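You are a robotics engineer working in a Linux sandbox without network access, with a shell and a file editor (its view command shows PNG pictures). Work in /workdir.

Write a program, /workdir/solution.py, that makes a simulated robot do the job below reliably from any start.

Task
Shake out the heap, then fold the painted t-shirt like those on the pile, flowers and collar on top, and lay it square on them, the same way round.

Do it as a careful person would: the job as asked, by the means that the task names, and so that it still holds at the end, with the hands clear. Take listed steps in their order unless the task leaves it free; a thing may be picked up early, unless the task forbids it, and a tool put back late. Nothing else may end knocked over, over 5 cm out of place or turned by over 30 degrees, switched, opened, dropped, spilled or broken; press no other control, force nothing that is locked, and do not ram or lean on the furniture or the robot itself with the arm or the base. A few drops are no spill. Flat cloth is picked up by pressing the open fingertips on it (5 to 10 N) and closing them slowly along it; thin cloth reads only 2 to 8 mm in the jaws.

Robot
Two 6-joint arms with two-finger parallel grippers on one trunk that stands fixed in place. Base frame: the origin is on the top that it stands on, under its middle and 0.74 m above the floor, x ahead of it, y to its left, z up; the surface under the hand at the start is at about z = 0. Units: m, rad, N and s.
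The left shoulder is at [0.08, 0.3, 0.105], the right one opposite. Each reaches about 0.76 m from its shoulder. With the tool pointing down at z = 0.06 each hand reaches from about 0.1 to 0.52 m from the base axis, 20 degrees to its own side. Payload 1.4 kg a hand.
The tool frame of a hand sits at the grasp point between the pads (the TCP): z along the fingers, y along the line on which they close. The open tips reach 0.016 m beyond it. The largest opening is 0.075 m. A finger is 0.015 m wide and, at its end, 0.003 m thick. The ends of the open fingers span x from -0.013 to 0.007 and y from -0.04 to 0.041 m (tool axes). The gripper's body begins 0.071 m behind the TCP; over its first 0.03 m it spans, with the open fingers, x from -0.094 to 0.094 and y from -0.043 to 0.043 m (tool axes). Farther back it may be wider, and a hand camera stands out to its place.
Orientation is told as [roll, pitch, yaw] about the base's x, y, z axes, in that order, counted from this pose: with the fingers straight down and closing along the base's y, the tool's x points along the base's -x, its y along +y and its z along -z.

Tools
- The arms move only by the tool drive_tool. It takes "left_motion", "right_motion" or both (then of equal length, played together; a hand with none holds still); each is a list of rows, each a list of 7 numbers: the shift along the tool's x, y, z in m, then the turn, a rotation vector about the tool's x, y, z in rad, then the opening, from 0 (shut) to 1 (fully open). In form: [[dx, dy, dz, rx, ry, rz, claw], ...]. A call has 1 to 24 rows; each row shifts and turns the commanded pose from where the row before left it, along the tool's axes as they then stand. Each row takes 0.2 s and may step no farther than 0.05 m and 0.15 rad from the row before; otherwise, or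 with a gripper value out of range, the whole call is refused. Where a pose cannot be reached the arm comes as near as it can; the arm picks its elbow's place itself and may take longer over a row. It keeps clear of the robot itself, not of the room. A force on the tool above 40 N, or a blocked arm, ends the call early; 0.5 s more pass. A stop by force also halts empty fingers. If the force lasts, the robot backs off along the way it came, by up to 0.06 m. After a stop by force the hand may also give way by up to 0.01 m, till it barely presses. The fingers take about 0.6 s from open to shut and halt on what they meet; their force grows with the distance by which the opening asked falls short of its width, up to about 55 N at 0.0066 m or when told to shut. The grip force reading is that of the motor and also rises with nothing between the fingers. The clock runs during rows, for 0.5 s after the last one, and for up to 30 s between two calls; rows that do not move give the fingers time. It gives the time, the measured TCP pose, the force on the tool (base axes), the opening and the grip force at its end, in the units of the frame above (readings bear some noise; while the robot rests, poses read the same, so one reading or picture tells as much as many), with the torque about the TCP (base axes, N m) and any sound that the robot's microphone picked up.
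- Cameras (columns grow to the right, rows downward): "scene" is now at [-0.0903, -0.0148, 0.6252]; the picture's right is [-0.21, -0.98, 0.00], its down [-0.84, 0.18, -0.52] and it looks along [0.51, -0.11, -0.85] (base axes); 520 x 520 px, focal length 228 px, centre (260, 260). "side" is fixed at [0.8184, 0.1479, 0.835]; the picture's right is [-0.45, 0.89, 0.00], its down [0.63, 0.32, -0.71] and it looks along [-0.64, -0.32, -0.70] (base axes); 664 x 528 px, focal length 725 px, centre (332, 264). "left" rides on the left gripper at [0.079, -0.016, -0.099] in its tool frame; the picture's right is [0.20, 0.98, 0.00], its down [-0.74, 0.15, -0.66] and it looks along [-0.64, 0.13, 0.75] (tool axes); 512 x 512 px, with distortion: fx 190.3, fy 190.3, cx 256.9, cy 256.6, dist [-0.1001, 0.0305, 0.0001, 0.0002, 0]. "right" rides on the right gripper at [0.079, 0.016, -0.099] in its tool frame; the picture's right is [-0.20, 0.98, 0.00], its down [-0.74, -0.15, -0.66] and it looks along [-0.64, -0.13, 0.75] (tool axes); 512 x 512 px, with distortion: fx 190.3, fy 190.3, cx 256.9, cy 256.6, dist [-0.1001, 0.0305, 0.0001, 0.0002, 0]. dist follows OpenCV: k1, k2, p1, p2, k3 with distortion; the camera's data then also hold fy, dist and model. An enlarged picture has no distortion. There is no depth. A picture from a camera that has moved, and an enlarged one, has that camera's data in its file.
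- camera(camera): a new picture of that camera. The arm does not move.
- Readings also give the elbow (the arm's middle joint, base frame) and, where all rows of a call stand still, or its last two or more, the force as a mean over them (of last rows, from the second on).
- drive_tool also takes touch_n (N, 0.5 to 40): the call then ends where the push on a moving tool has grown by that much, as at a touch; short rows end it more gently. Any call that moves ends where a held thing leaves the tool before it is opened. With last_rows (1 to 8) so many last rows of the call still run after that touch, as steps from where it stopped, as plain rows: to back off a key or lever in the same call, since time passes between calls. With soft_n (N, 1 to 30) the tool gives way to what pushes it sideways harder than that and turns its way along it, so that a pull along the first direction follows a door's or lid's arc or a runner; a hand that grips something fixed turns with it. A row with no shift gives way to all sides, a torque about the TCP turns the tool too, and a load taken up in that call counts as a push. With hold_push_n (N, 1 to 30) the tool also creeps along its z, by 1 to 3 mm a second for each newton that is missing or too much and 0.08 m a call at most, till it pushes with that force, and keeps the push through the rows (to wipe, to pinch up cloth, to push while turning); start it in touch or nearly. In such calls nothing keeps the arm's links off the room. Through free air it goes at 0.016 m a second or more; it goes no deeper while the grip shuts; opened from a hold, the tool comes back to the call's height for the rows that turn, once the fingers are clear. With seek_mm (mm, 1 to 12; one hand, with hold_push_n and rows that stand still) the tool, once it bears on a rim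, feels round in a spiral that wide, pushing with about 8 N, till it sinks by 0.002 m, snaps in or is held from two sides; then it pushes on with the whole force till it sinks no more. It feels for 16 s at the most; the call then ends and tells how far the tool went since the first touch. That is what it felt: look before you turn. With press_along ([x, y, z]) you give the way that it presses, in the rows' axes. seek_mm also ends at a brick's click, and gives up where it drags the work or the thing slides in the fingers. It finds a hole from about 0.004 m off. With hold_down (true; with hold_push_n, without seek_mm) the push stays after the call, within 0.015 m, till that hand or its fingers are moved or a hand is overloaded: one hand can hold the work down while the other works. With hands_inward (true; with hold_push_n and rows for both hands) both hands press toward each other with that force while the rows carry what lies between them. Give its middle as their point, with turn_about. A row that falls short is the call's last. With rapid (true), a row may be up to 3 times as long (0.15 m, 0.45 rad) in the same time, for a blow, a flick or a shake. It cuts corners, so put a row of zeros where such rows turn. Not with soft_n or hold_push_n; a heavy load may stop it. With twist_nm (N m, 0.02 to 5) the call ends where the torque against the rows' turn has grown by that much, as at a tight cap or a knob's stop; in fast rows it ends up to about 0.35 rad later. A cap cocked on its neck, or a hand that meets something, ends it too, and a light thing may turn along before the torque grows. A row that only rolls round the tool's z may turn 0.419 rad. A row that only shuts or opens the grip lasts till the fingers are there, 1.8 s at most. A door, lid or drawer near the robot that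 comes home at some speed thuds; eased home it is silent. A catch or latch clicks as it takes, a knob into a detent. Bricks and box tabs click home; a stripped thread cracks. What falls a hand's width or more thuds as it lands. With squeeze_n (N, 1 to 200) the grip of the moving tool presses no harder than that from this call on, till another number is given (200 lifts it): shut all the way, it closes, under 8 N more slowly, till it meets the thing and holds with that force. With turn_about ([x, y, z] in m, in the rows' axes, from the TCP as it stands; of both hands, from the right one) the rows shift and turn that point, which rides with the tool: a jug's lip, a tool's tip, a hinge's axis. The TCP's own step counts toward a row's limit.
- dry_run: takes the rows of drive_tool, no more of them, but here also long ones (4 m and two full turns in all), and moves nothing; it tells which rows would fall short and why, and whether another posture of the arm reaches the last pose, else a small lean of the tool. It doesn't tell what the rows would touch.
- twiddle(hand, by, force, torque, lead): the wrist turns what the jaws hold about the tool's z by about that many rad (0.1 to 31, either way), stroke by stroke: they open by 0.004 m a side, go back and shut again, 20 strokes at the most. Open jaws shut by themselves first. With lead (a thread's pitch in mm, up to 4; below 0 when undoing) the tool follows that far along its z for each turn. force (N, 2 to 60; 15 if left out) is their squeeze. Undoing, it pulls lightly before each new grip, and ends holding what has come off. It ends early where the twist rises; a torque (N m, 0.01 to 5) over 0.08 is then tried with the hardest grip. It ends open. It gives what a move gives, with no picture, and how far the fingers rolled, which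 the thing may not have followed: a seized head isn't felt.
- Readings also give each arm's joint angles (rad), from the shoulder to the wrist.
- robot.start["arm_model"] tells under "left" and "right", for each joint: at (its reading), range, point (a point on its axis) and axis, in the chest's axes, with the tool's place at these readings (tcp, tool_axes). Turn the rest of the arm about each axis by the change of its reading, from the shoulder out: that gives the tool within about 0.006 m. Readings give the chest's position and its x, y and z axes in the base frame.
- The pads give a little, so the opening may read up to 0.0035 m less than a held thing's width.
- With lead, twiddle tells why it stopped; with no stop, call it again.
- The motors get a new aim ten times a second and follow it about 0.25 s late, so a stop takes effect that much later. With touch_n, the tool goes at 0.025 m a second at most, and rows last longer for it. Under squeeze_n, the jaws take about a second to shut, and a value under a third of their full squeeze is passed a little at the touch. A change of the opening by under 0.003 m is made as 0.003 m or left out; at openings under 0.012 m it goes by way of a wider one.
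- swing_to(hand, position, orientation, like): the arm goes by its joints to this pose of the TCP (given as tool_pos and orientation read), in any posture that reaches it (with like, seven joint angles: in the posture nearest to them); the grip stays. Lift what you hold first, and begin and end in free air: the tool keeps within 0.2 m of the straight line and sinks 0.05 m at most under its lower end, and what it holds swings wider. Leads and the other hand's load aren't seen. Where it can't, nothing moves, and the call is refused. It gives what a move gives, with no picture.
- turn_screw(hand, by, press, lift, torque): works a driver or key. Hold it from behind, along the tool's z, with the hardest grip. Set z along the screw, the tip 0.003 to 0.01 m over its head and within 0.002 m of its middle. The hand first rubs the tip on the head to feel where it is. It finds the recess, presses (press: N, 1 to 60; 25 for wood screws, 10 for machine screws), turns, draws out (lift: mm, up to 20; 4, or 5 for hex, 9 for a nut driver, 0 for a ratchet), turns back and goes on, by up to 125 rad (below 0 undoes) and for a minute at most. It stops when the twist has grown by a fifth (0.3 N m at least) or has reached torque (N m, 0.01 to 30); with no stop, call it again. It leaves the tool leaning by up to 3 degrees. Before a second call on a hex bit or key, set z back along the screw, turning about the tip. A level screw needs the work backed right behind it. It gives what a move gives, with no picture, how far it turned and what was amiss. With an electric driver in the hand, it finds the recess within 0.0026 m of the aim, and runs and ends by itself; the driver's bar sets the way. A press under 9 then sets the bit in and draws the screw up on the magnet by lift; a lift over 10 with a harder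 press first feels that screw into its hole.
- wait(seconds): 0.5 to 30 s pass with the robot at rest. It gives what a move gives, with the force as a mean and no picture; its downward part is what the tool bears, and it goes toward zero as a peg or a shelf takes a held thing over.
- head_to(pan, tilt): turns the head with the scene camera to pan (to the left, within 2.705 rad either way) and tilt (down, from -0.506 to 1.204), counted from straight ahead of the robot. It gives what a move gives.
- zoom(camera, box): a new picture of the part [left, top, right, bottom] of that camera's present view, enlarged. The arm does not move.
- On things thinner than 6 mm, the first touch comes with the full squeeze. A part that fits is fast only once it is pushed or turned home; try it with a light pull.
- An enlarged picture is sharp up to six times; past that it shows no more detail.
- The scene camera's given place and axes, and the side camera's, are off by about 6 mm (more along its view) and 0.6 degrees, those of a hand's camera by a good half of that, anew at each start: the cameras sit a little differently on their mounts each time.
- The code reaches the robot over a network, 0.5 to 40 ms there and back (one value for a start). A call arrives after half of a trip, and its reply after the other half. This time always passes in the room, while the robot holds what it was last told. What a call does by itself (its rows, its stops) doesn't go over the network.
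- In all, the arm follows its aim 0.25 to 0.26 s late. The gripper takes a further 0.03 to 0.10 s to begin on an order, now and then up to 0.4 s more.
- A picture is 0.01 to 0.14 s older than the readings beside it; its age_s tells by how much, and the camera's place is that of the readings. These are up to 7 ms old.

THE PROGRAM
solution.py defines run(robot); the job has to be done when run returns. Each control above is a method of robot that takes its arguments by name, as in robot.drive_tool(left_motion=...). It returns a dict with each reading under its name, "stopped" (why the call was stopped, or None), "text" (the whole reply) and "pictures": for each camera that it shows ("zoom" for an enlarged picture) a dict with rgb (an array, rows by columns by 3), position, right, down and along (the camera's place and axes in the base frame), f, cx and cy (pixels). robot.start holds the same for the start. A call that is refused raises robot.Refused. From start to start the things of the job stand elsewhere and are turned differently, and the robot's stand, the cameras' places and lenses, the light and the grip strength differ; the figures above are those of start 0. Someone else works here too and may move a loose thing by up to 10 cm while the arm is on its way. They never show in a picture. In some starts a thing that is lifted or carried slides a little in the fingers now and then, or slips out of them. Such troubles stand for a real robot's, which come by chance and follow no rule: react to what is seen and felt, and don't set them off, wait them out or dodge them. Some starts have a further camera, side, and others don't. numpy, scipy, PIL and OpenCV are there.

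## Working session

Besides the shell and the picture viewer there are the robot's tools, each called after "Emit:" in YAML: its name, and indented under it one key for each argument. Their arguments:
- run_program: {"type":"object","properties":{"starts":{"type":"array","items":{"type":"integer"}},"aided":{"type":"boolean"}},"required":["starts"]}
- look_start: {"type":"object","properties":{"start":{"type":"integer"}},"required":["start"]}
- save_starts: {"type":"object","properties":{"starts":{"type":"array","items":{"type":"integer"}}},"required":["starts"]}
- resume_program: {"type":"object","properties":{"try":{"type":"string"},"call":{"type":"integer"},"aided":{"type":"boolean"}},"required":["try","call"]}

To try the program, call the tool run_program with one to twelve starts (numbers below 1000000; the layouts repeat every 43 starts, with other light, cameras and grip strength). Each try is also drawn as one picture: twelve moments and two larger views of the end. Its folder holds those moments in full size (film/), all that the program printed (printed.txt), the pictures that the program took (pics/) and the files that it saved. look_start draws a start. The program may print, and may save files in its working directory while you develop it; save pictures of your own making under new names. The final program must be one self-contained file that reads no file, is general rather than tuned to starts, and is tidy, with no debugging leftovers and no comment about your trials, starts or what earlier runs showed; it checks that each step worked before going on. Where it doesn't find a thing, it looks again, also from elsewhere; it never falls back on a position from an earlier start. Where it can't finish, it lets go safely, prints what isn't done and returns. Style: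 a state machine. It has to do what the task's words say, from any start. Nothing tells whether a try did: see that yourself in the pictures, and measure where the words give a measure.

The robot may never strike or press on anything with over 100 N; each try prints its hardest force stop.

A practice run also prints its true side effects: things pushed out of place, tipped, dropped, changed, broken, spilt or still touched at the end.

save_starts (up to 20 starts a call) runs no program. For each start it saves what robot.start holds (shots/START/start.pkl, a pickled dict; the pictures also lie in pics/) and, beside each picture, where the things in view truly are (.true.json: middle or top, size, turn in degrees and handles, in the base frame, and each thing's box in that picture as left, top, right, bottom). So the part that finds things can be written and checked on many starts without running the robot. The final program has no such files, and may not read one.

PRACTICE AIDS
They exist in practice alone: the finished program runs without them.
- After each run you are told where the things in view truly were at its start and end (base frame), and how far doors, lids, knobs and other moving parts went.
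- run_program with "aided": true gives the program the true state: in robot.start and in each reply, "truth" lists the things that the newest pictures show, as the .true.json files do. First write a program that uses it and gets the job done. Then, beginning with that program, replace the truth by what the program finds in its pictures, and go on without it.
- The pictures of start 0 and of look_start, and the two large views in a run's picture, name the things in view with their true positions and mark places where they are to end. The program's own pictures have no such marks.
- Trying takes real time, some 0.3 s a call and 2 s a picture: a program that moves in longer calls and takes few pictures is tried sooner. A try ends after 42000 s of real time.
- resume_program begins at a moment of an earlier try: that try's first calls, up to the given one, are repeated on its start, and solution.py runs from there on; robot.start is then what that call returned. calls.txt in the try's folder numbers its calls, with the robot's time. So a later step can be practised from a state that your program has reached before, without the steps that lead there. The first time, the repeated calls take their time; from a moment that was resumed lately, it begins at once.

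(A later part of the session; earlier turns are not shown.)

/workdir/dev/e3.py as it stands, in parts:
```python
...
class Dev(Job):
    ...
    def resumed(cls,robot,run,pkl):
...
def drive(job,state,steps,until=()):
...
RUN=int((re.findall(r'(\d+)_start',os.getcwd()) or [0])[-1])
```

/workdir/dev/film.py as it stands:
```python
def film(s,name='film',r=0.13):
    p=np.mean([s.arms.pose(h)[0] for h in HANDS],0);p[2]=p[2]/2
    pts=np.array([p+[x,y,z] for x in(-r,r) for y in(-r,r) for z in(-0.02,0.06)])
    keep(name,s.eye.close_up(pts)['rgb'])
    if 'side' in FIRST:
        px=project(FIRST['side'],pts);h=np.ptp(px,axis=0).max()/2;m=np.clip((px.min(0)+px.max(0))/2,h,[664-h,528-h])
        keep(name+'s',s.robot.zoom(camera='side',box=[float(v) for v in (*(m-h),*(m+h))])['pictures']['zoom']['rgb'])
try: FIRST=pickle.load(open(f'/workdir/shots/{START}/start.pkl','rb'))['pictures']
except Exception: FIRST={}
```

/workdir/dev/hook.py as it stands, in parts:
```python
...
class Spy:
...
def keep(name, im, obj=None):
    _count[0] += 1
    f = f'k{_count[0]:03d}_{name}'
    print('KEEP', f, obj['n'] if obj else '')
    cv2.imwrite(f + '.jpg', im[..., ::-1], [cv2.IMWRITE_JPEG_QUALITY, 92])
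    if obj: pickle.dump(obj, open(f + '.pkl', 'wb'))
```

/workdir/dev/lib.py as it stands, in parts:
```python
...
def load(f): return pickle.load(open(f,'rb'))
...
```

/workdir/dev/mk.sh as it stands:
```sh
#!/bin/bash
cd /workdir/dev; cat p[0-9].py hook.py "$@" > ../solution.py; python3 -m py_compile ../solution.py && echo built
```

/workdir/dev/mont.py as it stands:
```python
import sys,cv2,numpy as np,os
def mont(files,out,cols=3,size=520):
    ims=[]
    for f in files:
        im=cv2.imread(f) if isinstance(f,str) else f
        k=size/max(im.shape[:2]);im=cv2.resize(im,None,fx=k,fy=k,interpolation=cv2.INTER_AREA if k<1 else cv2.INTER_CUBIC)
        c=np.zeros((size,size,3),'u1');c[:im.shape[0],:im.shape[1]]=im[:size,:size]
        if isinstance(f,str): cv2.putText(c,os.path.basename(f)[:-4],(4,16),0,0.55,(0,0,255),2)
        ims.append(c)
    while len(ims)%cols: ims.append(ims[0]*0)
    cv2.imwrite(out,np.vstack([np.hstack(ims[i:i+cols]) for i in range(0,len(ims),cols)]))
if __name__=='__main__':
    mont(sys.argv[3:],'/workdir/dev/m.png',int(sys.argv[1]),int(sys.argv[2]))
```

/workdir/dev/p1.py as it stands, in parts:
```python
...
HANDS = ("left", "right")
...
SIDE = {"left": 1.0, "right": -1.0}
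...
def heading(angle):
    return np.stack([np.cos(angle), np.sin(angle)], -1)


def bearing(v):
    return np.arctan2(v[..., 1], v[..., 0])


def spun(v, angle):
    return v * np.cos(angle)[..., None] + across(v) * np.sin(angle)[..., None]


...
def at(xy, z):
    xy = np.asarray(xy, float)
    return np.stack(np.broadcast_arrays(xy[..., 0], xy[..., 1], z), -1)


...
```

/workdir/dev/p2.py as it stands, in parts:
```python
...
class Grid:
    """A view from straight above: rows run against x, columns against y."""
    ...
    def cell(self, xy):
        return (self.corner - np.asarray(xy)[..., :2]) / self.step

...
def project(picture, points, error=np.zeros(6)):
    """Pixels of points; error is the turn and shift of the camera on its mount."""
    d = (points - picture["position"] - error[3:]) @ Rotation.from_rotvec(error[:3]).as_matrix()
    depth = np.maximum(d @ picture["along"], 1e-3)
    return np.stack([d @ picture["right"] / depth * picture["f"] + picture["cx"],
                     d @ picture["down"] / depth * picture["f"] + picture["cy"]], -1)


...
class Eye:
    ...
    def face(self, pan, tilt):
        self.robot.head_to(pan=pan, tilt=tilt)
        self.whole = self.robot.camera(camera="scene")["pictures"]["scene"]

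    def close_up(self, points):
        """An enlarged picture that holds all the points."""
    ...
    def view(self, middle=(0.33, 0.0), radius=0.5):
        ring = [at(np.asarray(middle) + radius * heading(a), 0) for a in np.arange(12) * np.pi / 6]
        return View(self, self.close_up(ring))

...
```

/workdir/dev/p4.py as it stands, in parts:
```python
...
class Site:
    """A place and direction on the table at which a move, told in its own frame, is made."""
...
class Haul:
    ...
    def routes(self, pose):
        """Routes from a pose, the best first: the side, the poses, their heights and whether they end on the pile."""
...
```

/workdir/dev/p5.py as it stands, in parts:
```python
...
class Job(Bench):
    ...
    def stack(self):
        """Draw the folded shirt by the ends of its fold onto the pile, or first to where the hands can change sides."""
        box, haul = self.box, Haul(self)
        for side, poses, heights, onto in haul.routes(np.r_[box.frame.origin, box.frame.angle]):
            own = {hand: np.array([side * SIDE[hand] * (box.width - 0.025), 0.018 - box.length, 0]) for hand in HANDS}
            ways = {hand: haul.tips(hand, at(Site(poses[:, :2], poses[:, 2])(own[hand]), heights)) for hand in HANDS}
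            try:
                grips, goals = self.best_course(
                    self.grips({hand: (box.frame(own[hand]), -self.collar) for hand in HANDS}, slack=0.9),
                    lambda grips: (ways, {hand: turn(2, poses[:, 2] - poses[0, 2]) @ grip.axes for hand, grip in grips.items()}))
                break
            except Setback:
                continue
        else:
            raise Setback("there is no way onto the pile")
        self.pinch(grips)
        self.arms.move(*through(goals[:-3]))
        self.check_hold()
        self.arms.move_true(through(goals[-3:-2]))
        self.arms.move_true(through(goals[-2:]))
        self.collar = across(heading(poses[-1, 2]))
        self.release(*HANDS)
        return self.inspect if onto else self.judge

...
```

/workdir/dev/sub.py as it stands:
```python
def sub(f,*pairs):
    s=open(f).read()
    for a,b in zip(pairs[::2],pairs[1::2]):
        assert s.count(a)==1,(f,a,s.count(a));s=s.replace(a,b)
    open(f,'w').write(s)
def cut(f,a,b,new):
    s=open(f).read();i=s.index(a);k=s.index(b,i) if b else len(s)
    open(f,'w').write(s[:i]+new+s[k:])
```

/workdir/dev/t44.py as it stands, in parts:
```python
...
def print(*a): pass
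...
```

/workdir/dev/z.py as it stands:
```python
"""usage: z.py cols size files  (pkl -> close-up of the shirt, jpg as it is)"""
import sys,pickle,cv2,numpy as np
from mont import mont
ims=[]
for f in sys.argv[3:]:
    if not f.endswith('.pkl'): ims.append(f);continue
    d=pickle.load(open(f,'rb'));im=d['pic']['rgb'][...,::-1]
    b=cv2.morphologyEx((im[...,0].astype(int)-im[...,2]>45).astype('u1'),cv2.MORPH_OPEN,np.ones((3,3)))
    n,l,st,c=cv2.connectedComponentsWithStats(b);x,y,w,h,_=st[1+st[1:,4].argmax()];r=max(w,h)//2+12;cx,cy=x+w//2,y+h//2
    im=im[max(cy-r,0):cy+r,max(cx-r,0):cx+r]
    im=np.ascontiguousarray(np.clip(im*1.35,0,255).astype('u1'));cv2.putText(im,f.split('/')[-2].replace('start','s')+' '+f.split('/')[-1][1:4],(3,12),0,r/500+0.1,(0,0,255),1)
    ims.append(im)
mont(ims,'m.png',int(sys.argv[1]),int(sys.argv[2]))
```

```bash
cd /workdir/dev && grep -hE "BOX|SETBACK|PINCH|Trace" ../runs/06[678]_*/log.txt; grep -h " w " ../runs/066*/log.txt | cut -c1-200; python3 z.py 5 330 $(ls ../runs/06[678]_*/k*.jpg | grep -v judge)
```

```text
BOX [0.248 0.004] 344.0 [0.188 0.421 0.964]
PINCH {'left': (array([0.231, 0.19 ]), array([ 0.02, -0.1 ,  1.8 ])), 'right': (array([0.358, 0.155]), array([0.41, 0.09, 0.2 ]))}
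BOX [ 0.212 -0.136] -188.0 [0.188 0.194 0.922]
BOX [ 0.258 -0.042] 13.0 [0.192 0.425 0.962]
PINCH {'left': (array([0.282, 0.144]), array([-0.01,  0.21, -1.54])), 'right': (array([0.154, 0.114]), array([0.09, 0.06, 0.59]))}
BOX [ 0.292 -0.182] -166.0 [0.19  0.214 0.92 ]
BOX [ 0.325 -0.008] 39.0 [0.198 0.43  0.915]
PINCH {'left': (array([0.263, 0.172]), array([ 0.01,  0.21, -1.6 ])), 'right': (array([0.161, 0.088]), array([ 0.  , -0.  , -0.07]))}
BOX [ 0.431 -0.125] -139.0 [0.202 0.239 0.898]
  [126 drive_tool wall 5 dt 211.2 t 211.2] L [0.2249, 0.1774, 0.0723] F[1.1, -1.1, 2.6] w 0.0395 R [0.3602, 0.1362, 0.0695] F[2.3, 2.8, 1.6] w 0.0395
  [127 drive_tool wall 13 dt 1.9 t 213.1] L [0.2248, 0.1772, 0.0205] F[-3.8, 0.4, 16.8] w 0.0395 R [0.3571, 0.1383, 0.0151] F[-2.8, -3.8, 9.1] w 0.0395
  [128 drive_tool wall 29 dt 2.3 t 215.4] L [0.2306, 0.1738, 0.0204] F[-2.2, 0.4, 14.7] w 0.0042 R [0.36, 0.1363, 0.0157] F[0.5, 0.6, 9.1] w 0.0023
  [129 drive_tool wall 16 dt 1.5 t 216.9] L [0.2273, 0.1777, 0.0398] F[0.9, 0.2, -0.6] w 0.0042 R [0.3565, 0.1368, 0.0347] F[2.6, 4.5, 0.7] w 0.0023
  [130 drive_tool wall 25 dt 2.9 t 219.8] L [0.1605, -0.0273, 0.1724] F[-0.3, 5.1, -2.7] w 0.0042 R [0.2972, -0.0695, 0.1666] F[0.7, 1.2, 1.1] w 0.0023
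  [133 drive_tool wall 17 dt 2.1 t 221.9] L [0.1223, -0.1537, 0.1093] F[0.2, 3.3, -0.5] w 0.0042 R [0.2594, -0.1985, 0.1007] F[2.5, 1.0, 2.5] w 0.0023
  [134 drive_tool wall 12 dt 1.1 t 223.0] L [0.1165, -0.1749, 0.0536] F[-0.8, 3.2, 0.2] w 0.0042 R [0.2521, -0.2133, 0.0479] F[0.4, 0.1, 2.1] w 0.0023
  [137 drive_tool wall 77 dt 7.1 t 230.1] L [0.1226, -0.1659, 0.109] F[0.4, -2.1, 0.2] w 0.0302 R [0.2433, -0.2363, 0.102] F[-0.7, 2.2, -2.7] w 0.0303
  [138 drive_tool wall 13 dt 5.1 t 235.2] L [0.1522, 0.6293, 0.1149] F[-0.7, -4.2, -2.3] w 0.0302 R [0.2587, -0.3625, 0.1158] F[-3.5, 0.6, -2.6] w 0.0303
```

View /workdir/dev/m.png

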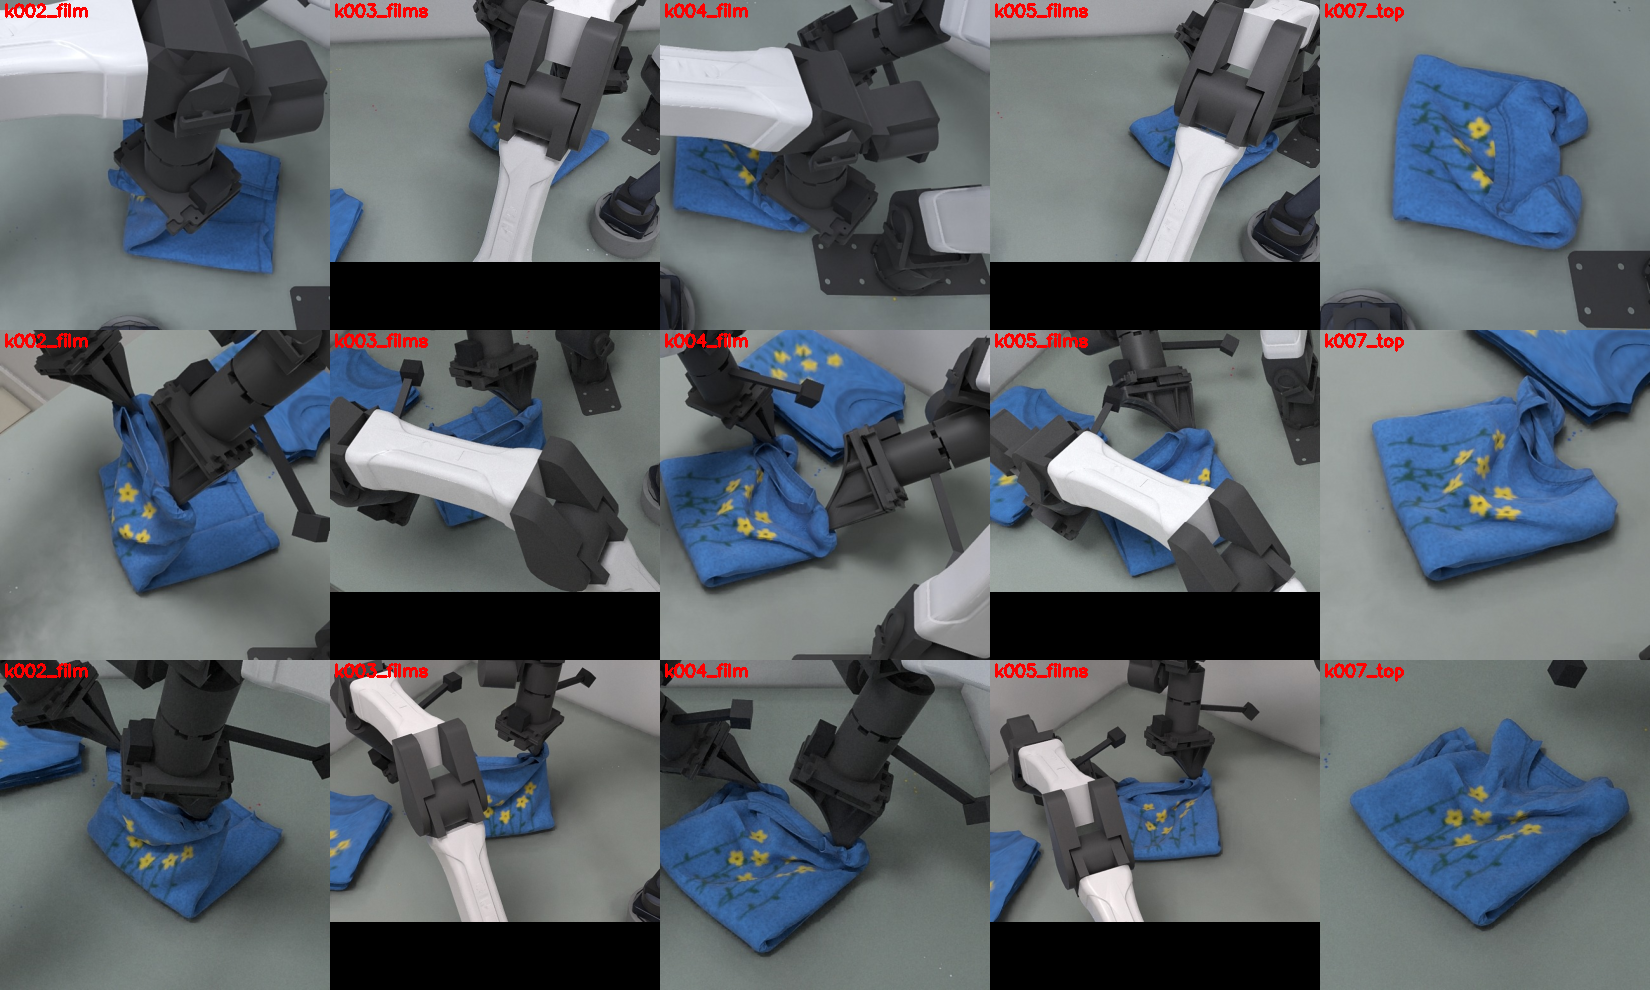

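```bash
cd /workdir/dev && python3 - <<'E'
from sub import *
sub('p5.py','''        for side, poses, heights, onto in haul.routes(np.r_[box.frame.origin, box.frame.angle]):
            own = {hand: np.array([side * SIDE[hand] * (box.width - 0.025), 0.018 - box.length, 0]) for hand in HANDS}
''','''        length = self.pile.size[1] / 2
        frame = Site(box.frame([0, length - box.length, 0])[:2], box.frame.angle)
        for side, poses, heights, onto in haul.routes(np.r_[frame.origin, frame.angle]):
            own = {hand: np.array([side * SIDE[hand] * (box.width - 0.025), 0.018 - length, 0]) for hand in HANDS}
''','(box.frame(own[hand]), -self.collar)','(frame(own[hand]), -self.collar)')
E
grep -h KEEP ../runs/06[678]_*/log.txt | grep judge; cat > r.py <<'E'
V={69:('066_start13','k006_judge'),70:('067_start17','k006_judge'),71:('068_start8','k006_judge')}[RUN]
class X(Dev):
    def judge(s):
        o=super().judge();print('WOULD',o.__name__)
        keep('top',s.eye.view(s.sight.middle,0.17).picture['rgb'])
        return s.stack
def run(robot):
    job=X.resumed(Spy(robot),*V[:2])
    drive(job,job.judge,5)
E
./mk.sh e3.py film.py r.py
```

```text
KEEP k001_judge 125
KEEP k006_judge 139
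KEEP k001_judge 178
KEEP k006_judge 192
KEEP k001_judge 108
KEEP k006_judge 122
built
```

Emit:
resume_program:
  try: "066_start13"
  call: 138
  aided: true

```text
start 13: the program ran to its end; ended at 267 s after 13 calls; force stops 0; side effects: none; picture: runs/069_start13/film.png
truly, at the start (base frame, m): painted t-shirt middle [0.14, 0.08, 0.028], its own corners (two of the hem, then the upper outer ends) [[0.201, 0.058, 0.002], [0.179, 0.147, 0.002], [0.15, 0.176, 0.001], [0.178, -0.005, 0.001]], the middle of its top edge [0.042, 0.108, 0.002], 20% lying open; folded blue t-shirt middle [0.378, 0.366, 0.031], turned -151.0 degrees; folded blue t-shirt middle [0.386, 0.364, 0.01], turned -153.0 degrees
truly, at the end (base frame, m): painted t-shirt middle [0.369, 0.36, 0.053], its own corners (two of the hem, then the upper outer ends) [[0.425, 0.351, 0.05], [0.376, 0.325, 0.052], [0.353, 0.285, 0.061], [0.486, 0.328, 0.047]], the middle of its top edge [0.415, 0.249, 0.019], 31% lying open; folded blue t-shirt middle [0.378, 0.367, 0.031], turned -151.0 degrees; folded blue t-shirt middle [0.386, 0.365, 0.01], turned -153.0 degrees
```

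Emit:
resume_program:
  try: "067_start17"
  call: 191
  aided: true

```text
start 17: the program ran to its end; ended at 328 s after 13 calls; force stops 0; side effects: none; picture: runs/070_start17/film.png
truly, at the start (base frame, m): painted t-shirt middle [0.187, -0.034, 0.028], its own corners (two of the hem, then the upper outer ends) [[0.171, -0.098, 0.002], [0.257, -0.067, 0.002], [0.283, -0.036, 0.001], [0.106, -0.08, 0.001]], the middle of its top edge [0.206, 0.066, 0.002], 20% lying open; folded blue t-shirt middle [0.49, -0.306, 0.031], turned 134.0 degrees; folded blue t-shirt middle [0.49, -0.314, 0.01], turned 131.0 degrees
truly, at the end (base frame, m): painted t-shirt middle [0.491, -0.285, 0.053], its own corners (two of the hem, then the upper outer ends) [[0.494, -0.354, 0.057], [0.421, -0.319, 0.048], [0.415, -0.272, 0.056], [0.515, -0.402, 0.058]], the middle of its top edge [0.392, -0.364, 0.042], 31% lying open; folded blue t-shirt middle [0.493, -0.314, 0.01], turned 131.0 degrees; folded blue t-shirt middle [0.491, -0.302, 0.031], turned 132.0 degrees
```

Emit:
resume_program:
  try: "068_start8"
  call: 121
  aided: true

```text
start 8: the program ran to its end; ended at 200 s after 12 calls; force stops 0; side effects: none; picture: runs/071_start8/film.png
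truly, at the start (base frame, m): painted t-shirt middle [0.215, 0.107, 0.027], its own corners (two of the hem, then the upper outer ends) [[0.225, 0.104, 0.001], [0.183, 0.145, 0.001], [0.155, 0.174, 0.002], [0.279, 0.041, 0.001]], the middle of its top edge [0.197, 0.213, 0.003], 24% lying open; folded blue t-shirt middle [0.56, 0.184, 0.031], turned -155.0 degrees; folded blue t-shirt middle [0.568, 0.182, 0.01], turned -158.0 degrees
truly, at the end (base frame, m): painted t-shirt middle [0.55, 0.192, 0.053], its own corners (two of the hem, then the upper outer ends) [[0.68, 0.174, 0.035], [0.532, 0.117, 0.045], [0.548, 0.126, 0.047], [0.62, 0.167, 0.056]], the middle of its top edge [0.616, 0.087, 0.043], 34% lying open; folded blue t-shirt middle [0.56, 0.184, 0.031], turned -155.0 degrees; folded blue t-shirt middle [0.568, 0.182, 0.01], turned -158.0 degrees
```

```bash
cd /workdir/dev && grep -hE "BOX|SETBACK|PINCH|Trace|OWN|route|course|faults" ../runs/0{69,70,71}_*/log.txt | cut -c1-260; python3 z.py 3 480 $(ls ../runs/0{69,70,71}_*/k*.jpg | grep -v judge)
```

```text
BOX [ 0.211 -0.136] -188.0 [0.188 0.194 0.922]
  route -1 True [ 0.325  0.025 -3.142] 1.8
  course 0.9 10.0 0.0 [[-0.0, 0.2, -1.4], [0.1, 0.1, 0.8]]
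  course 1.3 9.5 0.001 [[-0.0, 0.2, -1.4], [0.1, -0.2, -0.9]]
  course 2.0 9.0 0.004 [[-0.0, 0.4, 1.6], [0.1, -0.2, -1.1]]
PINCH {'left': (array([ 0.291, -0.068]), array([-0.04,  0.21, -1.39])), 'right': (array([ 0.154, -0.049]), array([0.07, 0.08, 0.83]))}
  faults [0.028, 0.005] {'left': array([ 0.29, -0.07,  0.06]), 'right': array([ 0.15, -0.05,  0.06])}
OWN corners [[96, -103, 47], [119, 114, 24], [-76, 127, 51], [-79, -99, 60]] neck [25, 121, 19] hem,cuffs [[-33, 37, 50], [22, 36, 52], [62, 60, 61], [-76, 86, 47]] top 0.085 est [-4, -5, 0]
BOX [ 0.292 -0.182] -166.0 [0.19  0.214 0.921]
  route 1 True [ 0.22  -0.15   1.309] 6.2
  course 1.9 16.7 0.0 [[0.0, -0.0, -1.8], [-0.1, -0.3, 1.3]]
  course 2.0 15.4 0.0 [[0.2, 0.2, 0.8], [-0.0, -0.1, 1.3]]
PINCH {'left': (array([ 0.203, -0.112]), array([0.22, 0.22, 0.77])), 'right': (array([ 0.339, -0.079]), array([-0.03, -0.1 ,  1.3 ]))}
  faults [0.048, 0.011] {'left': array([ 0.2 , -0.11,  0.06]), 'right': array([ 0.34, -0.08,  0.06])}
OWN corners [[79, -110, 57], [113, 89, 38], [-61, 110, 66], [-84, -110, 54]] neck [20, 115, 42] hem,cuffs [[-41, 33, 57], [34, 63, 48], [73, 36, 56], [-90, 49, 58]] top 0.084 est [-7, 1, 0]
BOX [ 0.431 -0.125] -139.0 [0.202 0.239 0.897]
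  route -1 True [ 0.465 -0.115 -3.142] 2.1
  course 1.3 10.9 0.006 [[0.0, -0.0, -1.7], [0.1, -0.2, -0.9]]
  course 2.7 5.4 0.0 [[0.3, 0.1, 0.3], [0.2, -0.2, -0.7]]
PINCH {'left': (array([0.422, 0.002]), array([0.3 , 0.11, 0.33])), 'right': (array([ 0.307, -0.097]), array([ 0.24, -0.2 , -0.69]))}
OWN corners [[-91, -113, 53], [91, -103, 50], [120, 105, 34], [-104, 80, 54]] neck [-10, 112, 43] hem,cuffs [[-105, 60, 35], [54, 49, 45], [35, 47, 47], [-47, 41, 56]] top 0.098 est [-8, -7, 0]
```

View /workdir/dev/m.png

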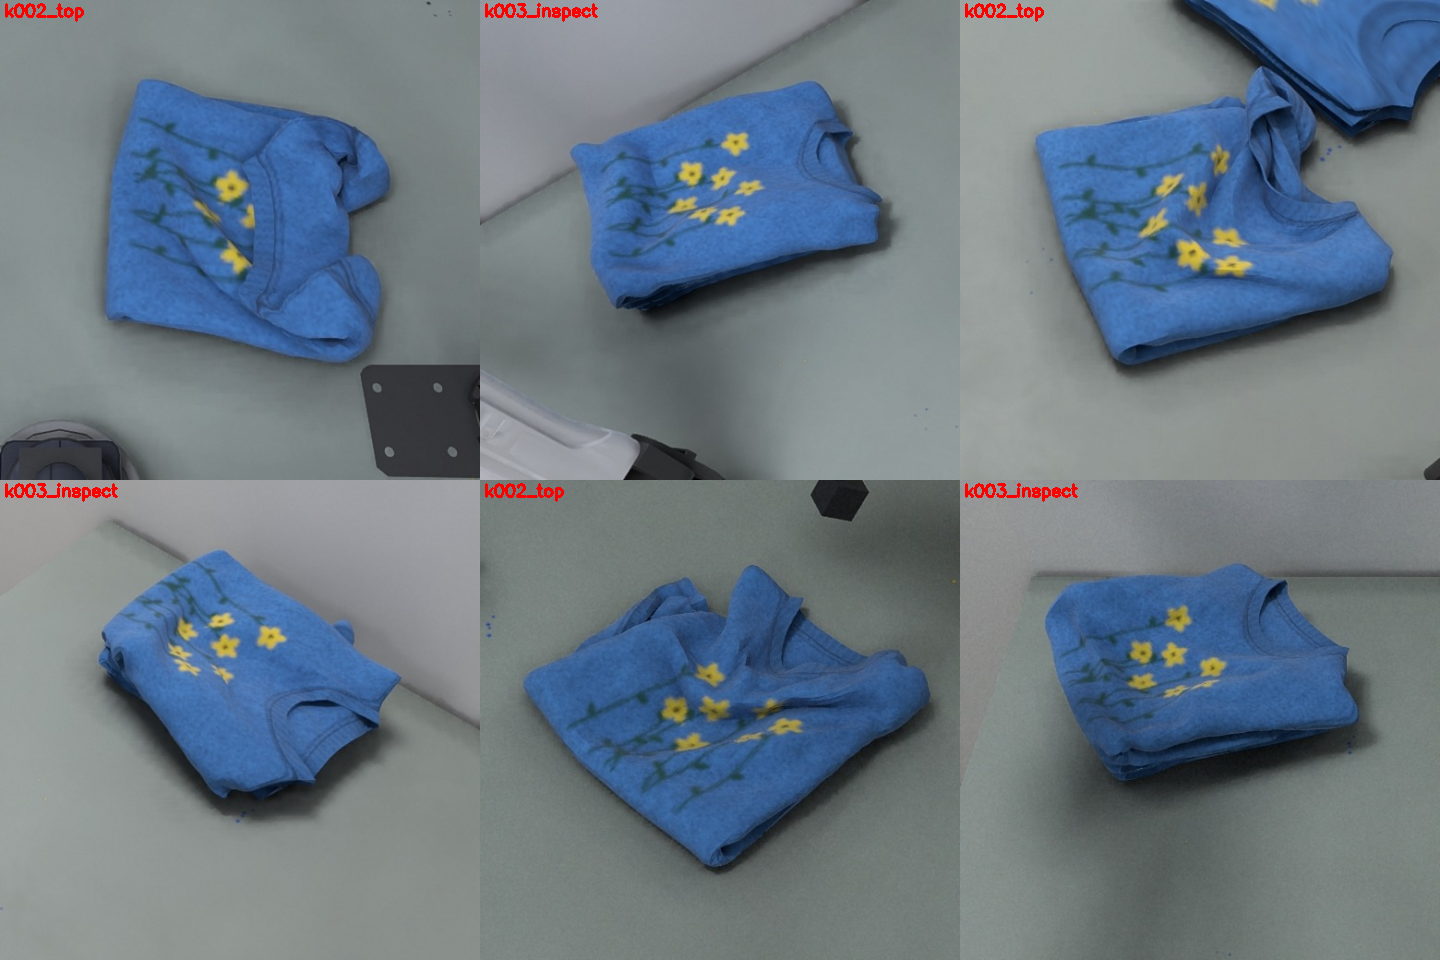

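```bash
cd /workdir/dev && for r in 063 064 065 066 067 068; do echo $r; grep -h TRUTH ../runs/${r}_*/log.txt | awk '{print $(NF-1),$NF}' | tr '\n' ';'; echo; done; grep -h FINAL ../runs/069*/log.txt; python3 - <<'E'
import json
print(json.dumps(json.load(open('/workdir/shots/13/pics/000_scene.true.json')) if __import__('os').path.exists('/workdir/shots/13/pics/000_scene.true.json') else __import__('glob').glob('/workdir/shots/13/*/*'))[:1500])
E
ls ../runs/069_start13 ../runs/069_start13/film
```

```text
063
0.73 0.034;0.54 0.035;0.37 0.047;
064
0.74 0.028;0.54 0.033;0.28 0.07;
065
0.77 0.027;0.55 0.04;0.31 0.062;
066
0.54 0.033;0.24 0.066;
067
0.55 0.04;0.27 0.061;
068
0.54 0.035;0.3 0.043;
FINAL {'name': 'painted t-shirt', 'centre': [0.369, 0.36, 0.053], 'corners': [[0.244, 0.411, 0.047], [0.329, 0.21, 0.024], [0.506, 0.293, 0.051], [0.399, 0.492, 0.06]], 'top_z': 0.085, 'own_corners': [[0.425, 0.351, 0.05], [0.376, 0.325, 0.052], [0.353, 0.285, 0.061], [0.486, 0.328, 0.047]], 'lies_open': 0.31, 'neck': [0.415, 0.249, 0.019]}
{"time_s": 0.0, "things": [{"name": "painted t-shirt", "centre": [0.14, 0.08, 0.028], "corners": [[0.027, 0.136, 0.007], [0.128, -0.019, 0.038], [0.225, -0.004, 0.013], [0.163, 0.189, 0.011]], "top_z": 0.073, "own_corners": [[0.201, 0.058, 0.002], [0.179, 0.147, 0.002], [0.15, 0.176, 0.001], [0.178, -0.005, 0.001]], "lies_open": 0.2, "neck": [0.042, 0.108, 0.002], "box": [253, 223, 325, 286]}, {"name": "folded blue t-shirt", "centre": [0.378, 0.366, 0.031], "size": [0.189, 0.229, 0.021], "yaw": -151.0, "tilt": 0, "foot_top_z": [0.021, 0.042], "box": [224, 143, 275, 186]}, {"name": "folded blue t-shirt", "centre": [0.386, 0.364, 0.01], "size": [0.189, 0.229, 0.021], "yaw": -153.0, "tilt": 0, "foot_top_z": [0.0, 0.021], "box": [224, 155, 276, 189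]}]}
../runs/069_start13:
cal.pkl
calls.txt
film
film.png
k001_judge.jpg
k001_judge.pkl
k002_top.jpg
k003_inspect.jpg
k003_inspect.pkl
log.txt
pics
printed.txt
solution.py

../runs/069_start13/film:
00_202s.png
01_202s.png
02_213s.png
03_213s.png
04_230s.png
05_230s.png
06_247s.png
07_247s.png
08_260s.png
09_260s.png
10_267s.png
11_267s.png
```

View /workdir/runs/069_start13/film.png

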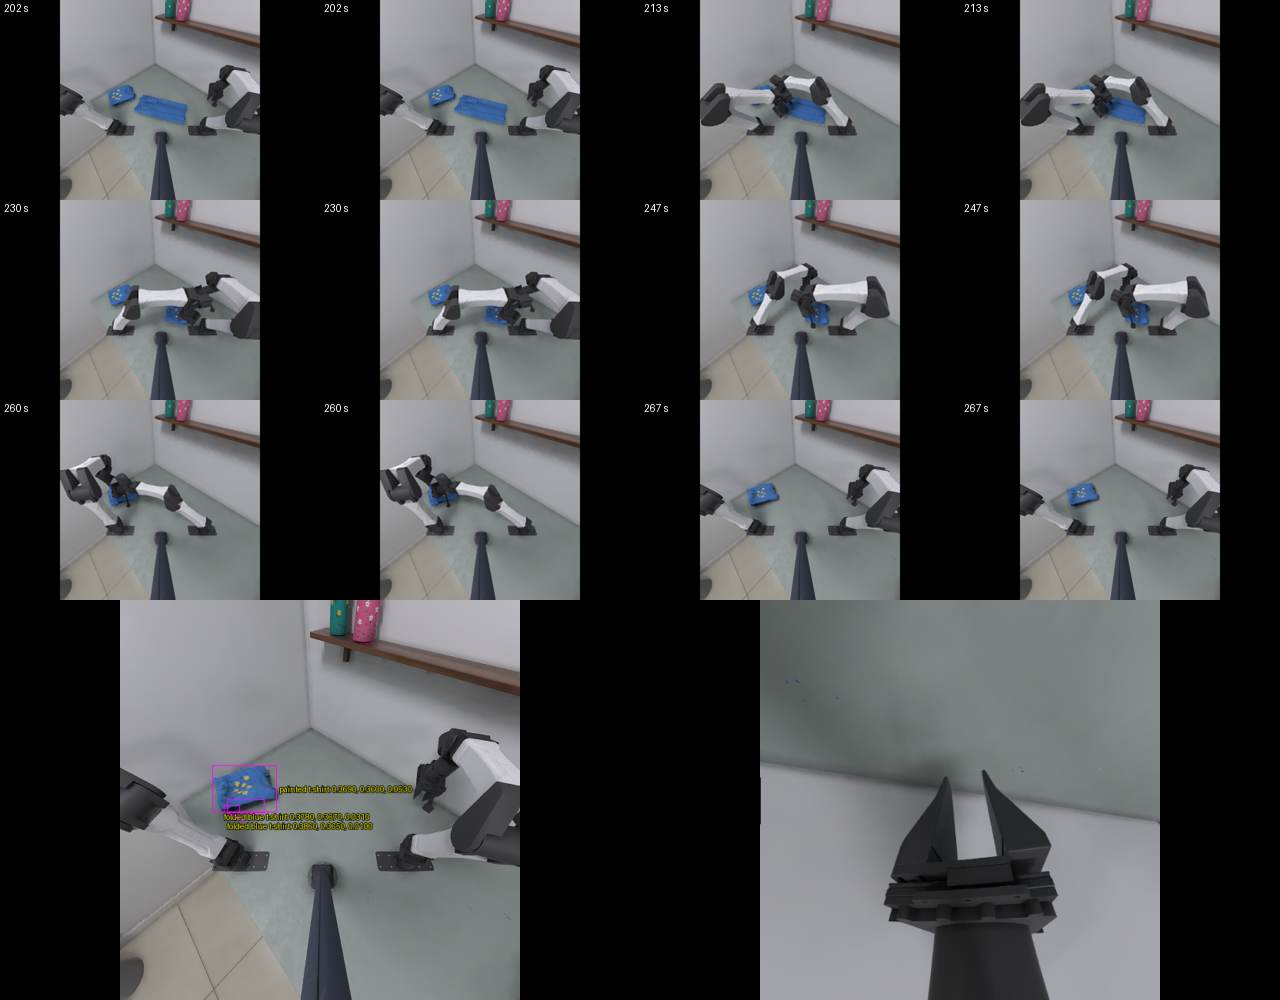

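```bash
cd /workdir/dev && grep -h KEEP ../runs/0{69,70,71}_*/log.txt | grep inspect; cat > r.py <<'E'
V={72:('066_start13','k006_judge'),73:('069_start13','k003_inspect'),74:('067_start17','k006_judge'),75:('070_start17','k003_inspect'),76:('068_start8','k006_judge'),77:('071_start8','k003_inspect')}[RUN]
def run(robot):
    job=X=Dev.resumed(Spy(robot),*V[:2]);eye=job.eye
    out=[];b=bearing(job.pile.middle-[-0.16,0])
    pts=at(job.pile.middle+0.18*heading(np.arange(8)*np.pi/4),0.04)
    for dp,t in ((0,0.98),(-0.8,0.9),(0.8,0.9),(-1.0,1.1),(1.0,1.1),(0,0.2),(0,1.2)):
        eye.face(b+dp,t);p=eye.close_up(pts);out.append(p);print(dp,t,p['position'],p['f'],p['rgb'].shape)
        keep('st',p['rgb'])
    pickle.dump((out,job.robot.truth),open('stereo.pkl','wb'))
E
./mk.sh e3.py film.py r.py
```

```text
KEEP k003_inspect 152
KEEP k003_inspect 205
KEEP k003_inspect 134
built
```

Emit:
resume_program:
  try: "066_start13"
  call: 138
  aided: true

```text
start 13: the program ran to its end; ended at 251 s after 21 calls; force stops 0; side effects: none; picture: runs/072_start13/film.png
truly, at the start (base frame, m): painted t-shirt middle [0.14, 0.08, 0.028], its own corners (two of the hem, then the upper outer ends) [[0.201, 0.058, 0.002], [0.179, 0.147, 0.002], [0.15, 0.176, 0.001], [0.178, -0.005, 0.001]], the middle of its top edge [0.042, 0.108, 0.002], 20% lying open; folded blue t-shirt middle [0.378, 0.366, 0.031], turned -151.0 degrees; folded blue t-shirt middle [0.386, 0.364, 0.01], turned -153.0 degrees
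truly, at the end (base frame, m): painted t-shirt middle [0.192, -0.141, 0.017], its own corners (two of the hem, then the upper outer ends) [[0.221, -0.2, 0.008], [0.168, -0.185, 0.009], [0.136, -0.188, 0.024], [0.256, -0.23, 0.017]], the middle of its top edge [0.175, -0.137, 0.021], 24% lying open; folded blue t-shirt middle [0.378, 0.366, 0.031], turned -151.0 degrees; folded blue t-shirt middle [0.386, 0.364, 0.01], turned -153.0 degrees
```

Emit:
resume_program:
  try: "069_start13"
  call: 151
  aided: true

```text
start 13: the program ran to its end; ended at 283 s after 21 calls; force stops 0; side effects: none; picture: runs/073_start13/film.png
truly, at the start (base frame, m): painted t-shirt middle [0.14, 0.08, 0.028], its own corners (two of the hem, then the upper outer ends) [[0.201, 0.058, 0.002], [0.179, 0.147, 0.002], [0.15, 0.176, 0.001], [0.178, -0.005, 0.001]], the middle of its top edge [0.042, 0.108, 0.002], 20% lying open; folded blue t-shirt middle [0.378, 0.366, 0.031], turned -151.0 degrees; folded blue t-shirt middle [0.386, 0.364, 0.01], turned -153.0 degrees
truly, at the end (base frame, m): painted t-shirt middle [0.369, 0.36, 0.053], its own corners (two of the hem, then the upper outer ends) [[0.425, 0.351, 0.05], [0.376, 0.325, 0.052], [0.353, 0.285, 0.061], [0.486, 0.328, 0.047]], the middle of its top edge [0.415, 0.249, 0.019], 31% lying open; folded blue t-shirt middle [0.378, 0.367, 0.031], turned -151.0 degrees; folded blue t-shirt middle [0.386, 0.365, 0.01], turned -153.0 degrees
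```

```bash
cd /workdir/dev && cat ../runs/07[23]_*/log.txt | grep -v KEEP | cut -c1-200; python3 z.py 7 260 ../runs/07[23]_*/k*.jpg
```

```text
  [140 head_to wall 3 dt 238.8 t 238.8]
0 0.98 [-0.099  0.042  0.628] 1138.4 (520, 520, 3)
  [143 head_to wall 1 dt 1.7 t 240.5]
-0.8 0.9 [-0.082 -0.015  0.634] 935.6 (520, 520, 3)
  [146 head_to wall 1 dt 2.1 t 242.6]
0.8 0.9 [-0.147  0.078  0.635] 901.9 (520, 520, 3)
  [149 head_to wall 1 dt 2.3 t 244.9]
-1.0 1.1 [-0.099 -0.025  0.62 ] 856.4 (520, 520, 3)
  [152 head_to wall 1 dt 2.5 t 247.4]
1.0 1.1 [-0.162  0.066  0.62 ] 859.8 (520, 520, 3)
  [155 head_to wall 1 dt 1.8 t 249.2]
0 0.2 [-0.079  0.056  0.7  ] 910.9 (520, 520, 3)
  [158 head_to wall 1 dt 1.7 t 250.9]
0 1.2 [-0.112  0.033  0.614] 1056.6 (520, 520, 3)
  [153 head_to wall 2 dt 270.8 t 270.8]
0 0.98 [-0.099  0.042  0.628] 1138.4 (520, 520, 3)
  [156 head_to wall 1 dt 1.6 t 272.4]
-0.8 0.9 [-0.082 -0.015  0.634] 936.4 (520, 520, 3)
  [159 head_to wall 1 dt 2.2 t 274.6]
0.8 0.9 [-0.147  0.078  0.634] 900.5 (520, 520, 3)
  [162 head_to wall 2 dt 2.3 t 276.9]
-1.0 1.1 [-0.099 -0.025  0.62 ] 857.7 (520, 520, 3)
  [165 head_to wall 1 dt 2.5 t 279.4]
1.0 1.1 [-0.162  0.066  0.62 ] 861.8 (520, 520, 3)
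  [168 head_to wall 1 dt 1.7 t 281.1]
0 0.2 [-0.079  0.056  0.699] 913.9 (520, 520, 3)
  [171 head_to wall 1 dt 1.8 t 282.9]
0 1.2 [-0.112  0.033  0.614] 1055.6 (520, 520, 3)
```

View /workdir/dev/m.png

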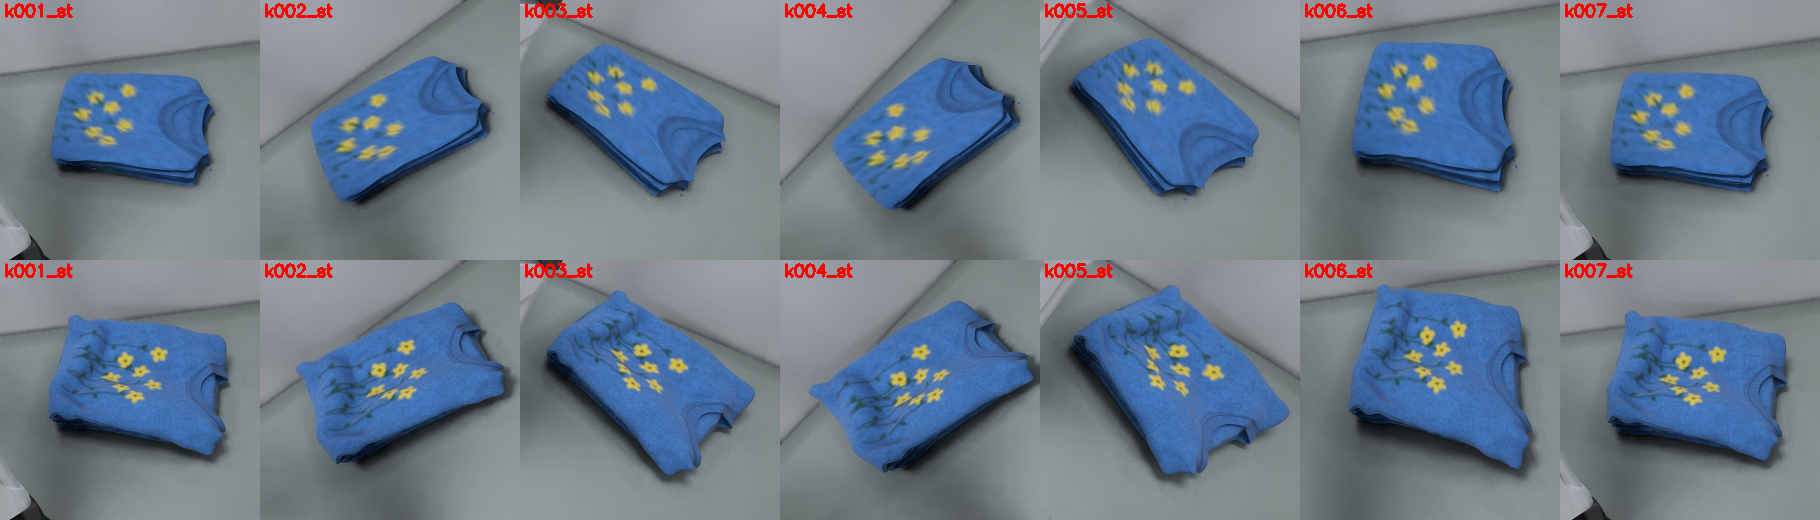

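```bash
cd /workdir/dev && cat st.py; cat > t47.py <<'E'
import sys,pickle,time
exec(open('p1.py').read()+open('p2.py').read())
def load(r): return pickle.load(open(f'../runs/{r}/stereo.pkl','rb'))
def axes(p): return np.array([p['right'],p['down'],p['along']]).T
def run(a,b,I=(1,2)):
    c=pickle.load(open(f'../runs/{a}/cal.pkl','rb'));A0=axes(c['whole']);e=c['err']
    (P0,T0),(P1,T1)=load(a),load(b)
    d=c['pile'];mid,ang=d['middle'],d['angle']
    T=sorted([x for x in T1 if x['name'].startswith('folded')],key=lambda x:-x['centre'][2])[0]
    G=Grid((-0.16,0.16),(-0.17,0.17),0.001);xy=mid+spun(G.xy,np.array(ang))
    def err(p): M=axes(p)@A0.T;return np.r_[M@e[:3],M@e[3:]]
    def flat(p,z,extra=np.zeros(3),im=None):
        px=project(p,at(xy,z),err(p)+np.r_[extra,0,0,0]).astype('f4')
        return cv2.remap(p['rgb'] if im is None else im,px,None,cv2.INTER_LINEAR,borderMode=cv2.BORDER_REPLICATE)
    def fine(p):
        g=np.log(p['rgb'].astype('f4').sum(2)+24);return cv2.GaussianBlur(g,(0,0),1.0)
    def hp(g): return g-cv2.GaussianBlur(g,(0,0),4)
    top=(np.abs(G.xy)<[0.07,0.09]).all(-1)
    l,r=P0[I[0]],P0[I[1]];gl,gr=fine(l),fine(r)
    x=np.zeros(3)
    for s in (8,4,2):
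        B=lambda g:cv2.GaussianBlur(g,(0,0),s)-cv2.GaussianBlur(g,(0,0),4*s)
        ref=B(flat(l,0.042,im=gl))[top]
        x=least_squares(lambda x:B(flat(r,0.042,(x-1)*0.01,gr))[top]-ref,x+1,diff_step=0.03,max_nfev=8).x-1
    x=x*0.01;print('extra',np.degrees(x))
    ims=[]
    for P in (P0,P1):
        l,r=P[I[0]],P[I[1]];gl,gr=fine(l),fine(r);zs=np.arange(-0.004,0.11,0.002);S=[];t=time.time()
        for z in zs:
            u,v=hp(flat(l,z,im=gl)),hp(flat(r,z,x,gr));W=lambda g:cv2.GaussianBlur(g,(0,0),4)
            S.append(W(u*v)/np.sqrt(W(u*u)*W(v*v)+1e-12))
        S=np.array(S);H=zs[S.argmax(0)];C=S.max(0);print(time.time()-t)
        o=flat(l,H)[...,::-1].copy();h=cv2.applyColorMap((H/0.11*255).clip(0,255).astype('u1'),cv2.COLORMAP_TURBO)
        for im in (o,h):
            Q=lambda c:np.round(G.cell(spun(np.array(c)[...,:2]-mid,np.array(-ang)))[...,::-1]).astype('i4')
            box=np.array(T['centre'][:2])+spun(np.array([[1,1],[1,-1],[-1,-1],[-1,1]])*[.0945,.1145],np.radians(np.array(T['yaw'])))
            cv2.polylines(im,[Q(box)],True,(255,255,255),1)
            if P is P1:
                s=next(x for x in T1 if x['name'].startswith('painted'))
                for q in s['corners']+[s['neck']]: cv2.circle(im,Q(q).tolist(),3,(0,0,255),-1)
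        ims+=[o,h,cv2.cvtColor((C.clip(0,1)*255).astype('u1'),8)]
    return np.hstack(ims)
cv2.imwrite('m.png',np.vstack([run(a,b) for a,b in zip(sys.argv[1::2],sys.argv[2::2])]))
E
python3 t47.py 072_start13 073_start13
```

```text
"""Load a kept state into a Job on the stand-in: j=state('059_start0/k005_judge')"""
import sys,os,pickle,numpy as np,builtins
from fake import Fake
os.makedirs('/tmp/000_start0',exist_ok=True);_d=os.getcwd();os.chdir('/tmp/000_start0');sys.path.insert(0,'/workdir')
import solution as S
from solution import *
os.chdir(_d);S.print=print=builtins.print;S.keep=lambda *a:None
def state(name,cls=None):
    run,pk=name.split('/');st=int(run.split('start')[1]);k=pickle.load(open(f'/workdir/runs/{name}.pkl','rb'))
    r=Fake(st);r.o=dict(k['arms']['reply']);r.o['truth']=k['truth'];r.start=dict(r.o);r.truth=k['truth'];r.n=0;r.clock=0
    r.shirt=lambda:None
    c=pickle.load(open(f'/workdir/runs/{run}/cal.pkl','rb'));r.zoom=lambda **_:dict(pictures={'zoom':k['pic']},text='');r.pic=c['whole']
    os.chdir('/tmp/000_start0');j=(cls or S.Dev).resumed(r,run,pk);os.chdir(_d);j.true=next((t for t in k['truth'] or [] if t['name'].startswith('painted t')),None)
    return j
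extra [-0.97396616  0.0991083  -0.13570094]
0.41622495651245117
0.39838504791259766
```

View /workdir/dev/m.png

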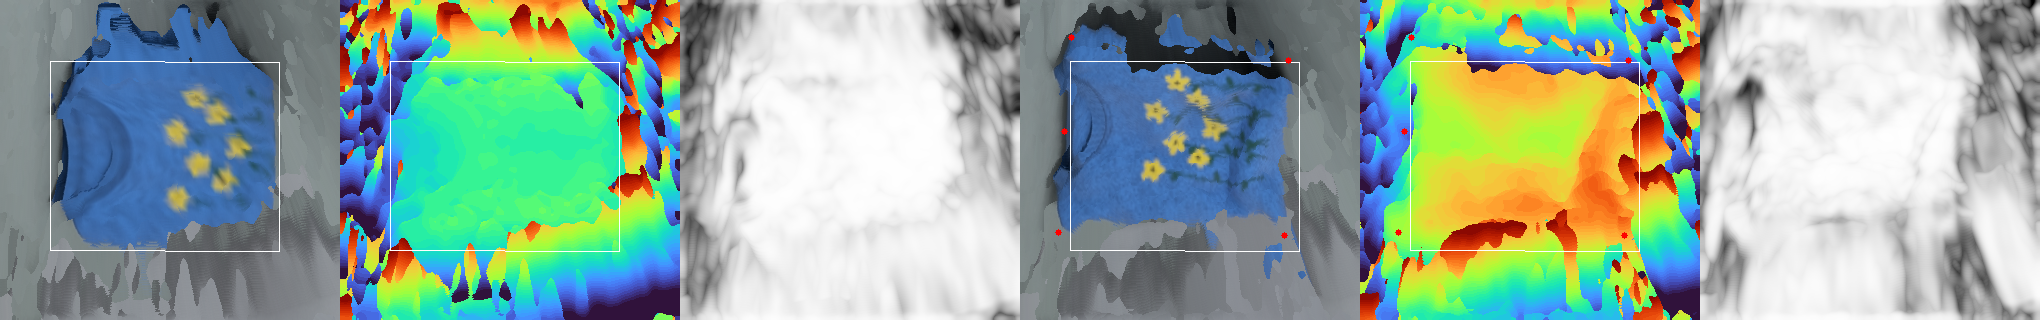

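Emit:
resume_program:
  try: "067_start17"
  call: 191
  aided: true

```text
start 17: the program ran to its end; ended at 314 s after 21 calls; force stops 0; side effects: none; picture: runs/074_start17/film.png
truly, at the start (base frame, m): painted t-shirt middle [0.187, -0.034, 0.028], its own corners (two of the hem, then the upper outer ends) [[0.171, -0.098, 0.002], [0.257, -0.067, 0.002], [0.283, -0.036, 0.001], [0.106, -0.08, 0.001]], the middle of its top edge [0.206, 0.066, 0.002], 20% lying open; folded blue t-shirt middle [0.49, -0.306, 0.031], turned 134.0 degrees; folded blue t-shirt middle [0.49, -0.314, 0.01], turned 131.0 degrees
truly, at the end (base frame, m): painted t-shirt middle [0.286, -0.18, 0.016], its own corners (two of the hem, then the upper outer ends) [[0.342, -0.218, 0.014], [0.279, -0.249, 0.007], [0.264, -0.233, 0.012], [0.388, -0.207, 0.022]], the middle of its top edge [0.327, -0.253, 0.018], 27% lying open; folded blue t-shirt middle [0.487, -0.304, 0.031], turned 132.0 degrees; folded blue t-shirt middle [0.491, -0.315, 0.01], turned 131.0 degrees
```

Emit:
resume_program:
  try: "070_start17"
  call: 204
  aided: true

```text
start 17: the program ran to its end; ended at 343 s after 21 calls; force stops 0; side effects: none; picture: runs/075_start17/film.png
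truly, at the start (base frame, m): painted t-shirt middle [0.187, -0.034, 0.028], its own corners (two of the hem, then the upper outer ends) [[0.171, -0.098, 0.002], [0.257, -0.067, 0.002], [0.283, -0.036, 0.001], [0.106, -0.08, 0.001]], the middle of its top edge [0.206, 0.066, 0.002], 20% lying open; folded blue t-shirt middle [0.49, -0.306, 0.031], turned 134.0 degrees; folded blue t-shirt middle [0.49, -0.314, 0.01], turned 131.0 degrees
truly, at the end (base frame, m): painted t-shirt middle [0.491, -0.285, 0.053], its own corners (two of the hem, then the upper outer ends) [[0.494, -0.354, 0.057], [0.421, -0.319, 0.048], [0.415, -0.272, 0.056], [0.515, -0.402, 0.058]], the middle of its top edge [0.392, -0.364, 0.042], 31% lying open; folded blue t-shirt middle [0.493, -0.314, 0.01], turned 131.0 degrees; folded blue t-shirt middle [0.491, -0.302, 0.031], turned 132.0 degrees
```

Emit:
resume_program:
  try: "068_start8"
  call: 121
  aided: true

```text
start 8: the program ran to its end; ended at 191 s after 21 calls; force stops 0; side effects: none; picture: runs/076_start8/film.png
truly, at the start (base frame, m): painted t-shirt middle [0.215, 0.107, 0.027], its own corners (two of the hem, then the upper outer ends) [[0.225, 0.104, 0.001], [0.183, 0.145, 0.001], [0.155, 0.174, 0.002], [0.279, 0.041, 0.001]], the middle of its top edge [0.197, 0.213, 0.003], 24% lying open; folded blue t-shirt middle [0.56, 0.184, 0.031], turned -155.0 degrees; folded blue t-shirt middle [0.568, 0.182, 0.01], turned -158.0 degrees
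truly, at the end (base frame, m): painted t-shirt middle [0.411, -0.124, 0.014], its own corners (two of the hem, then the upper outer ends) [[0.543, -0.106, 0.01], [0.431, -0.183, 0.004], [0.433, -0.177, 0.018], [0.51, -0.105, 0.021]], the middle of its top edge [0.484, -0.218, 0.002], 30% lying open; folded blue t-shirt middle [0.56, 0.184, 0.031], turned -155.0 degrees; folded blue t-shirt middle [0.568, 0.182, 0.01], turned -158.0 degrees
```

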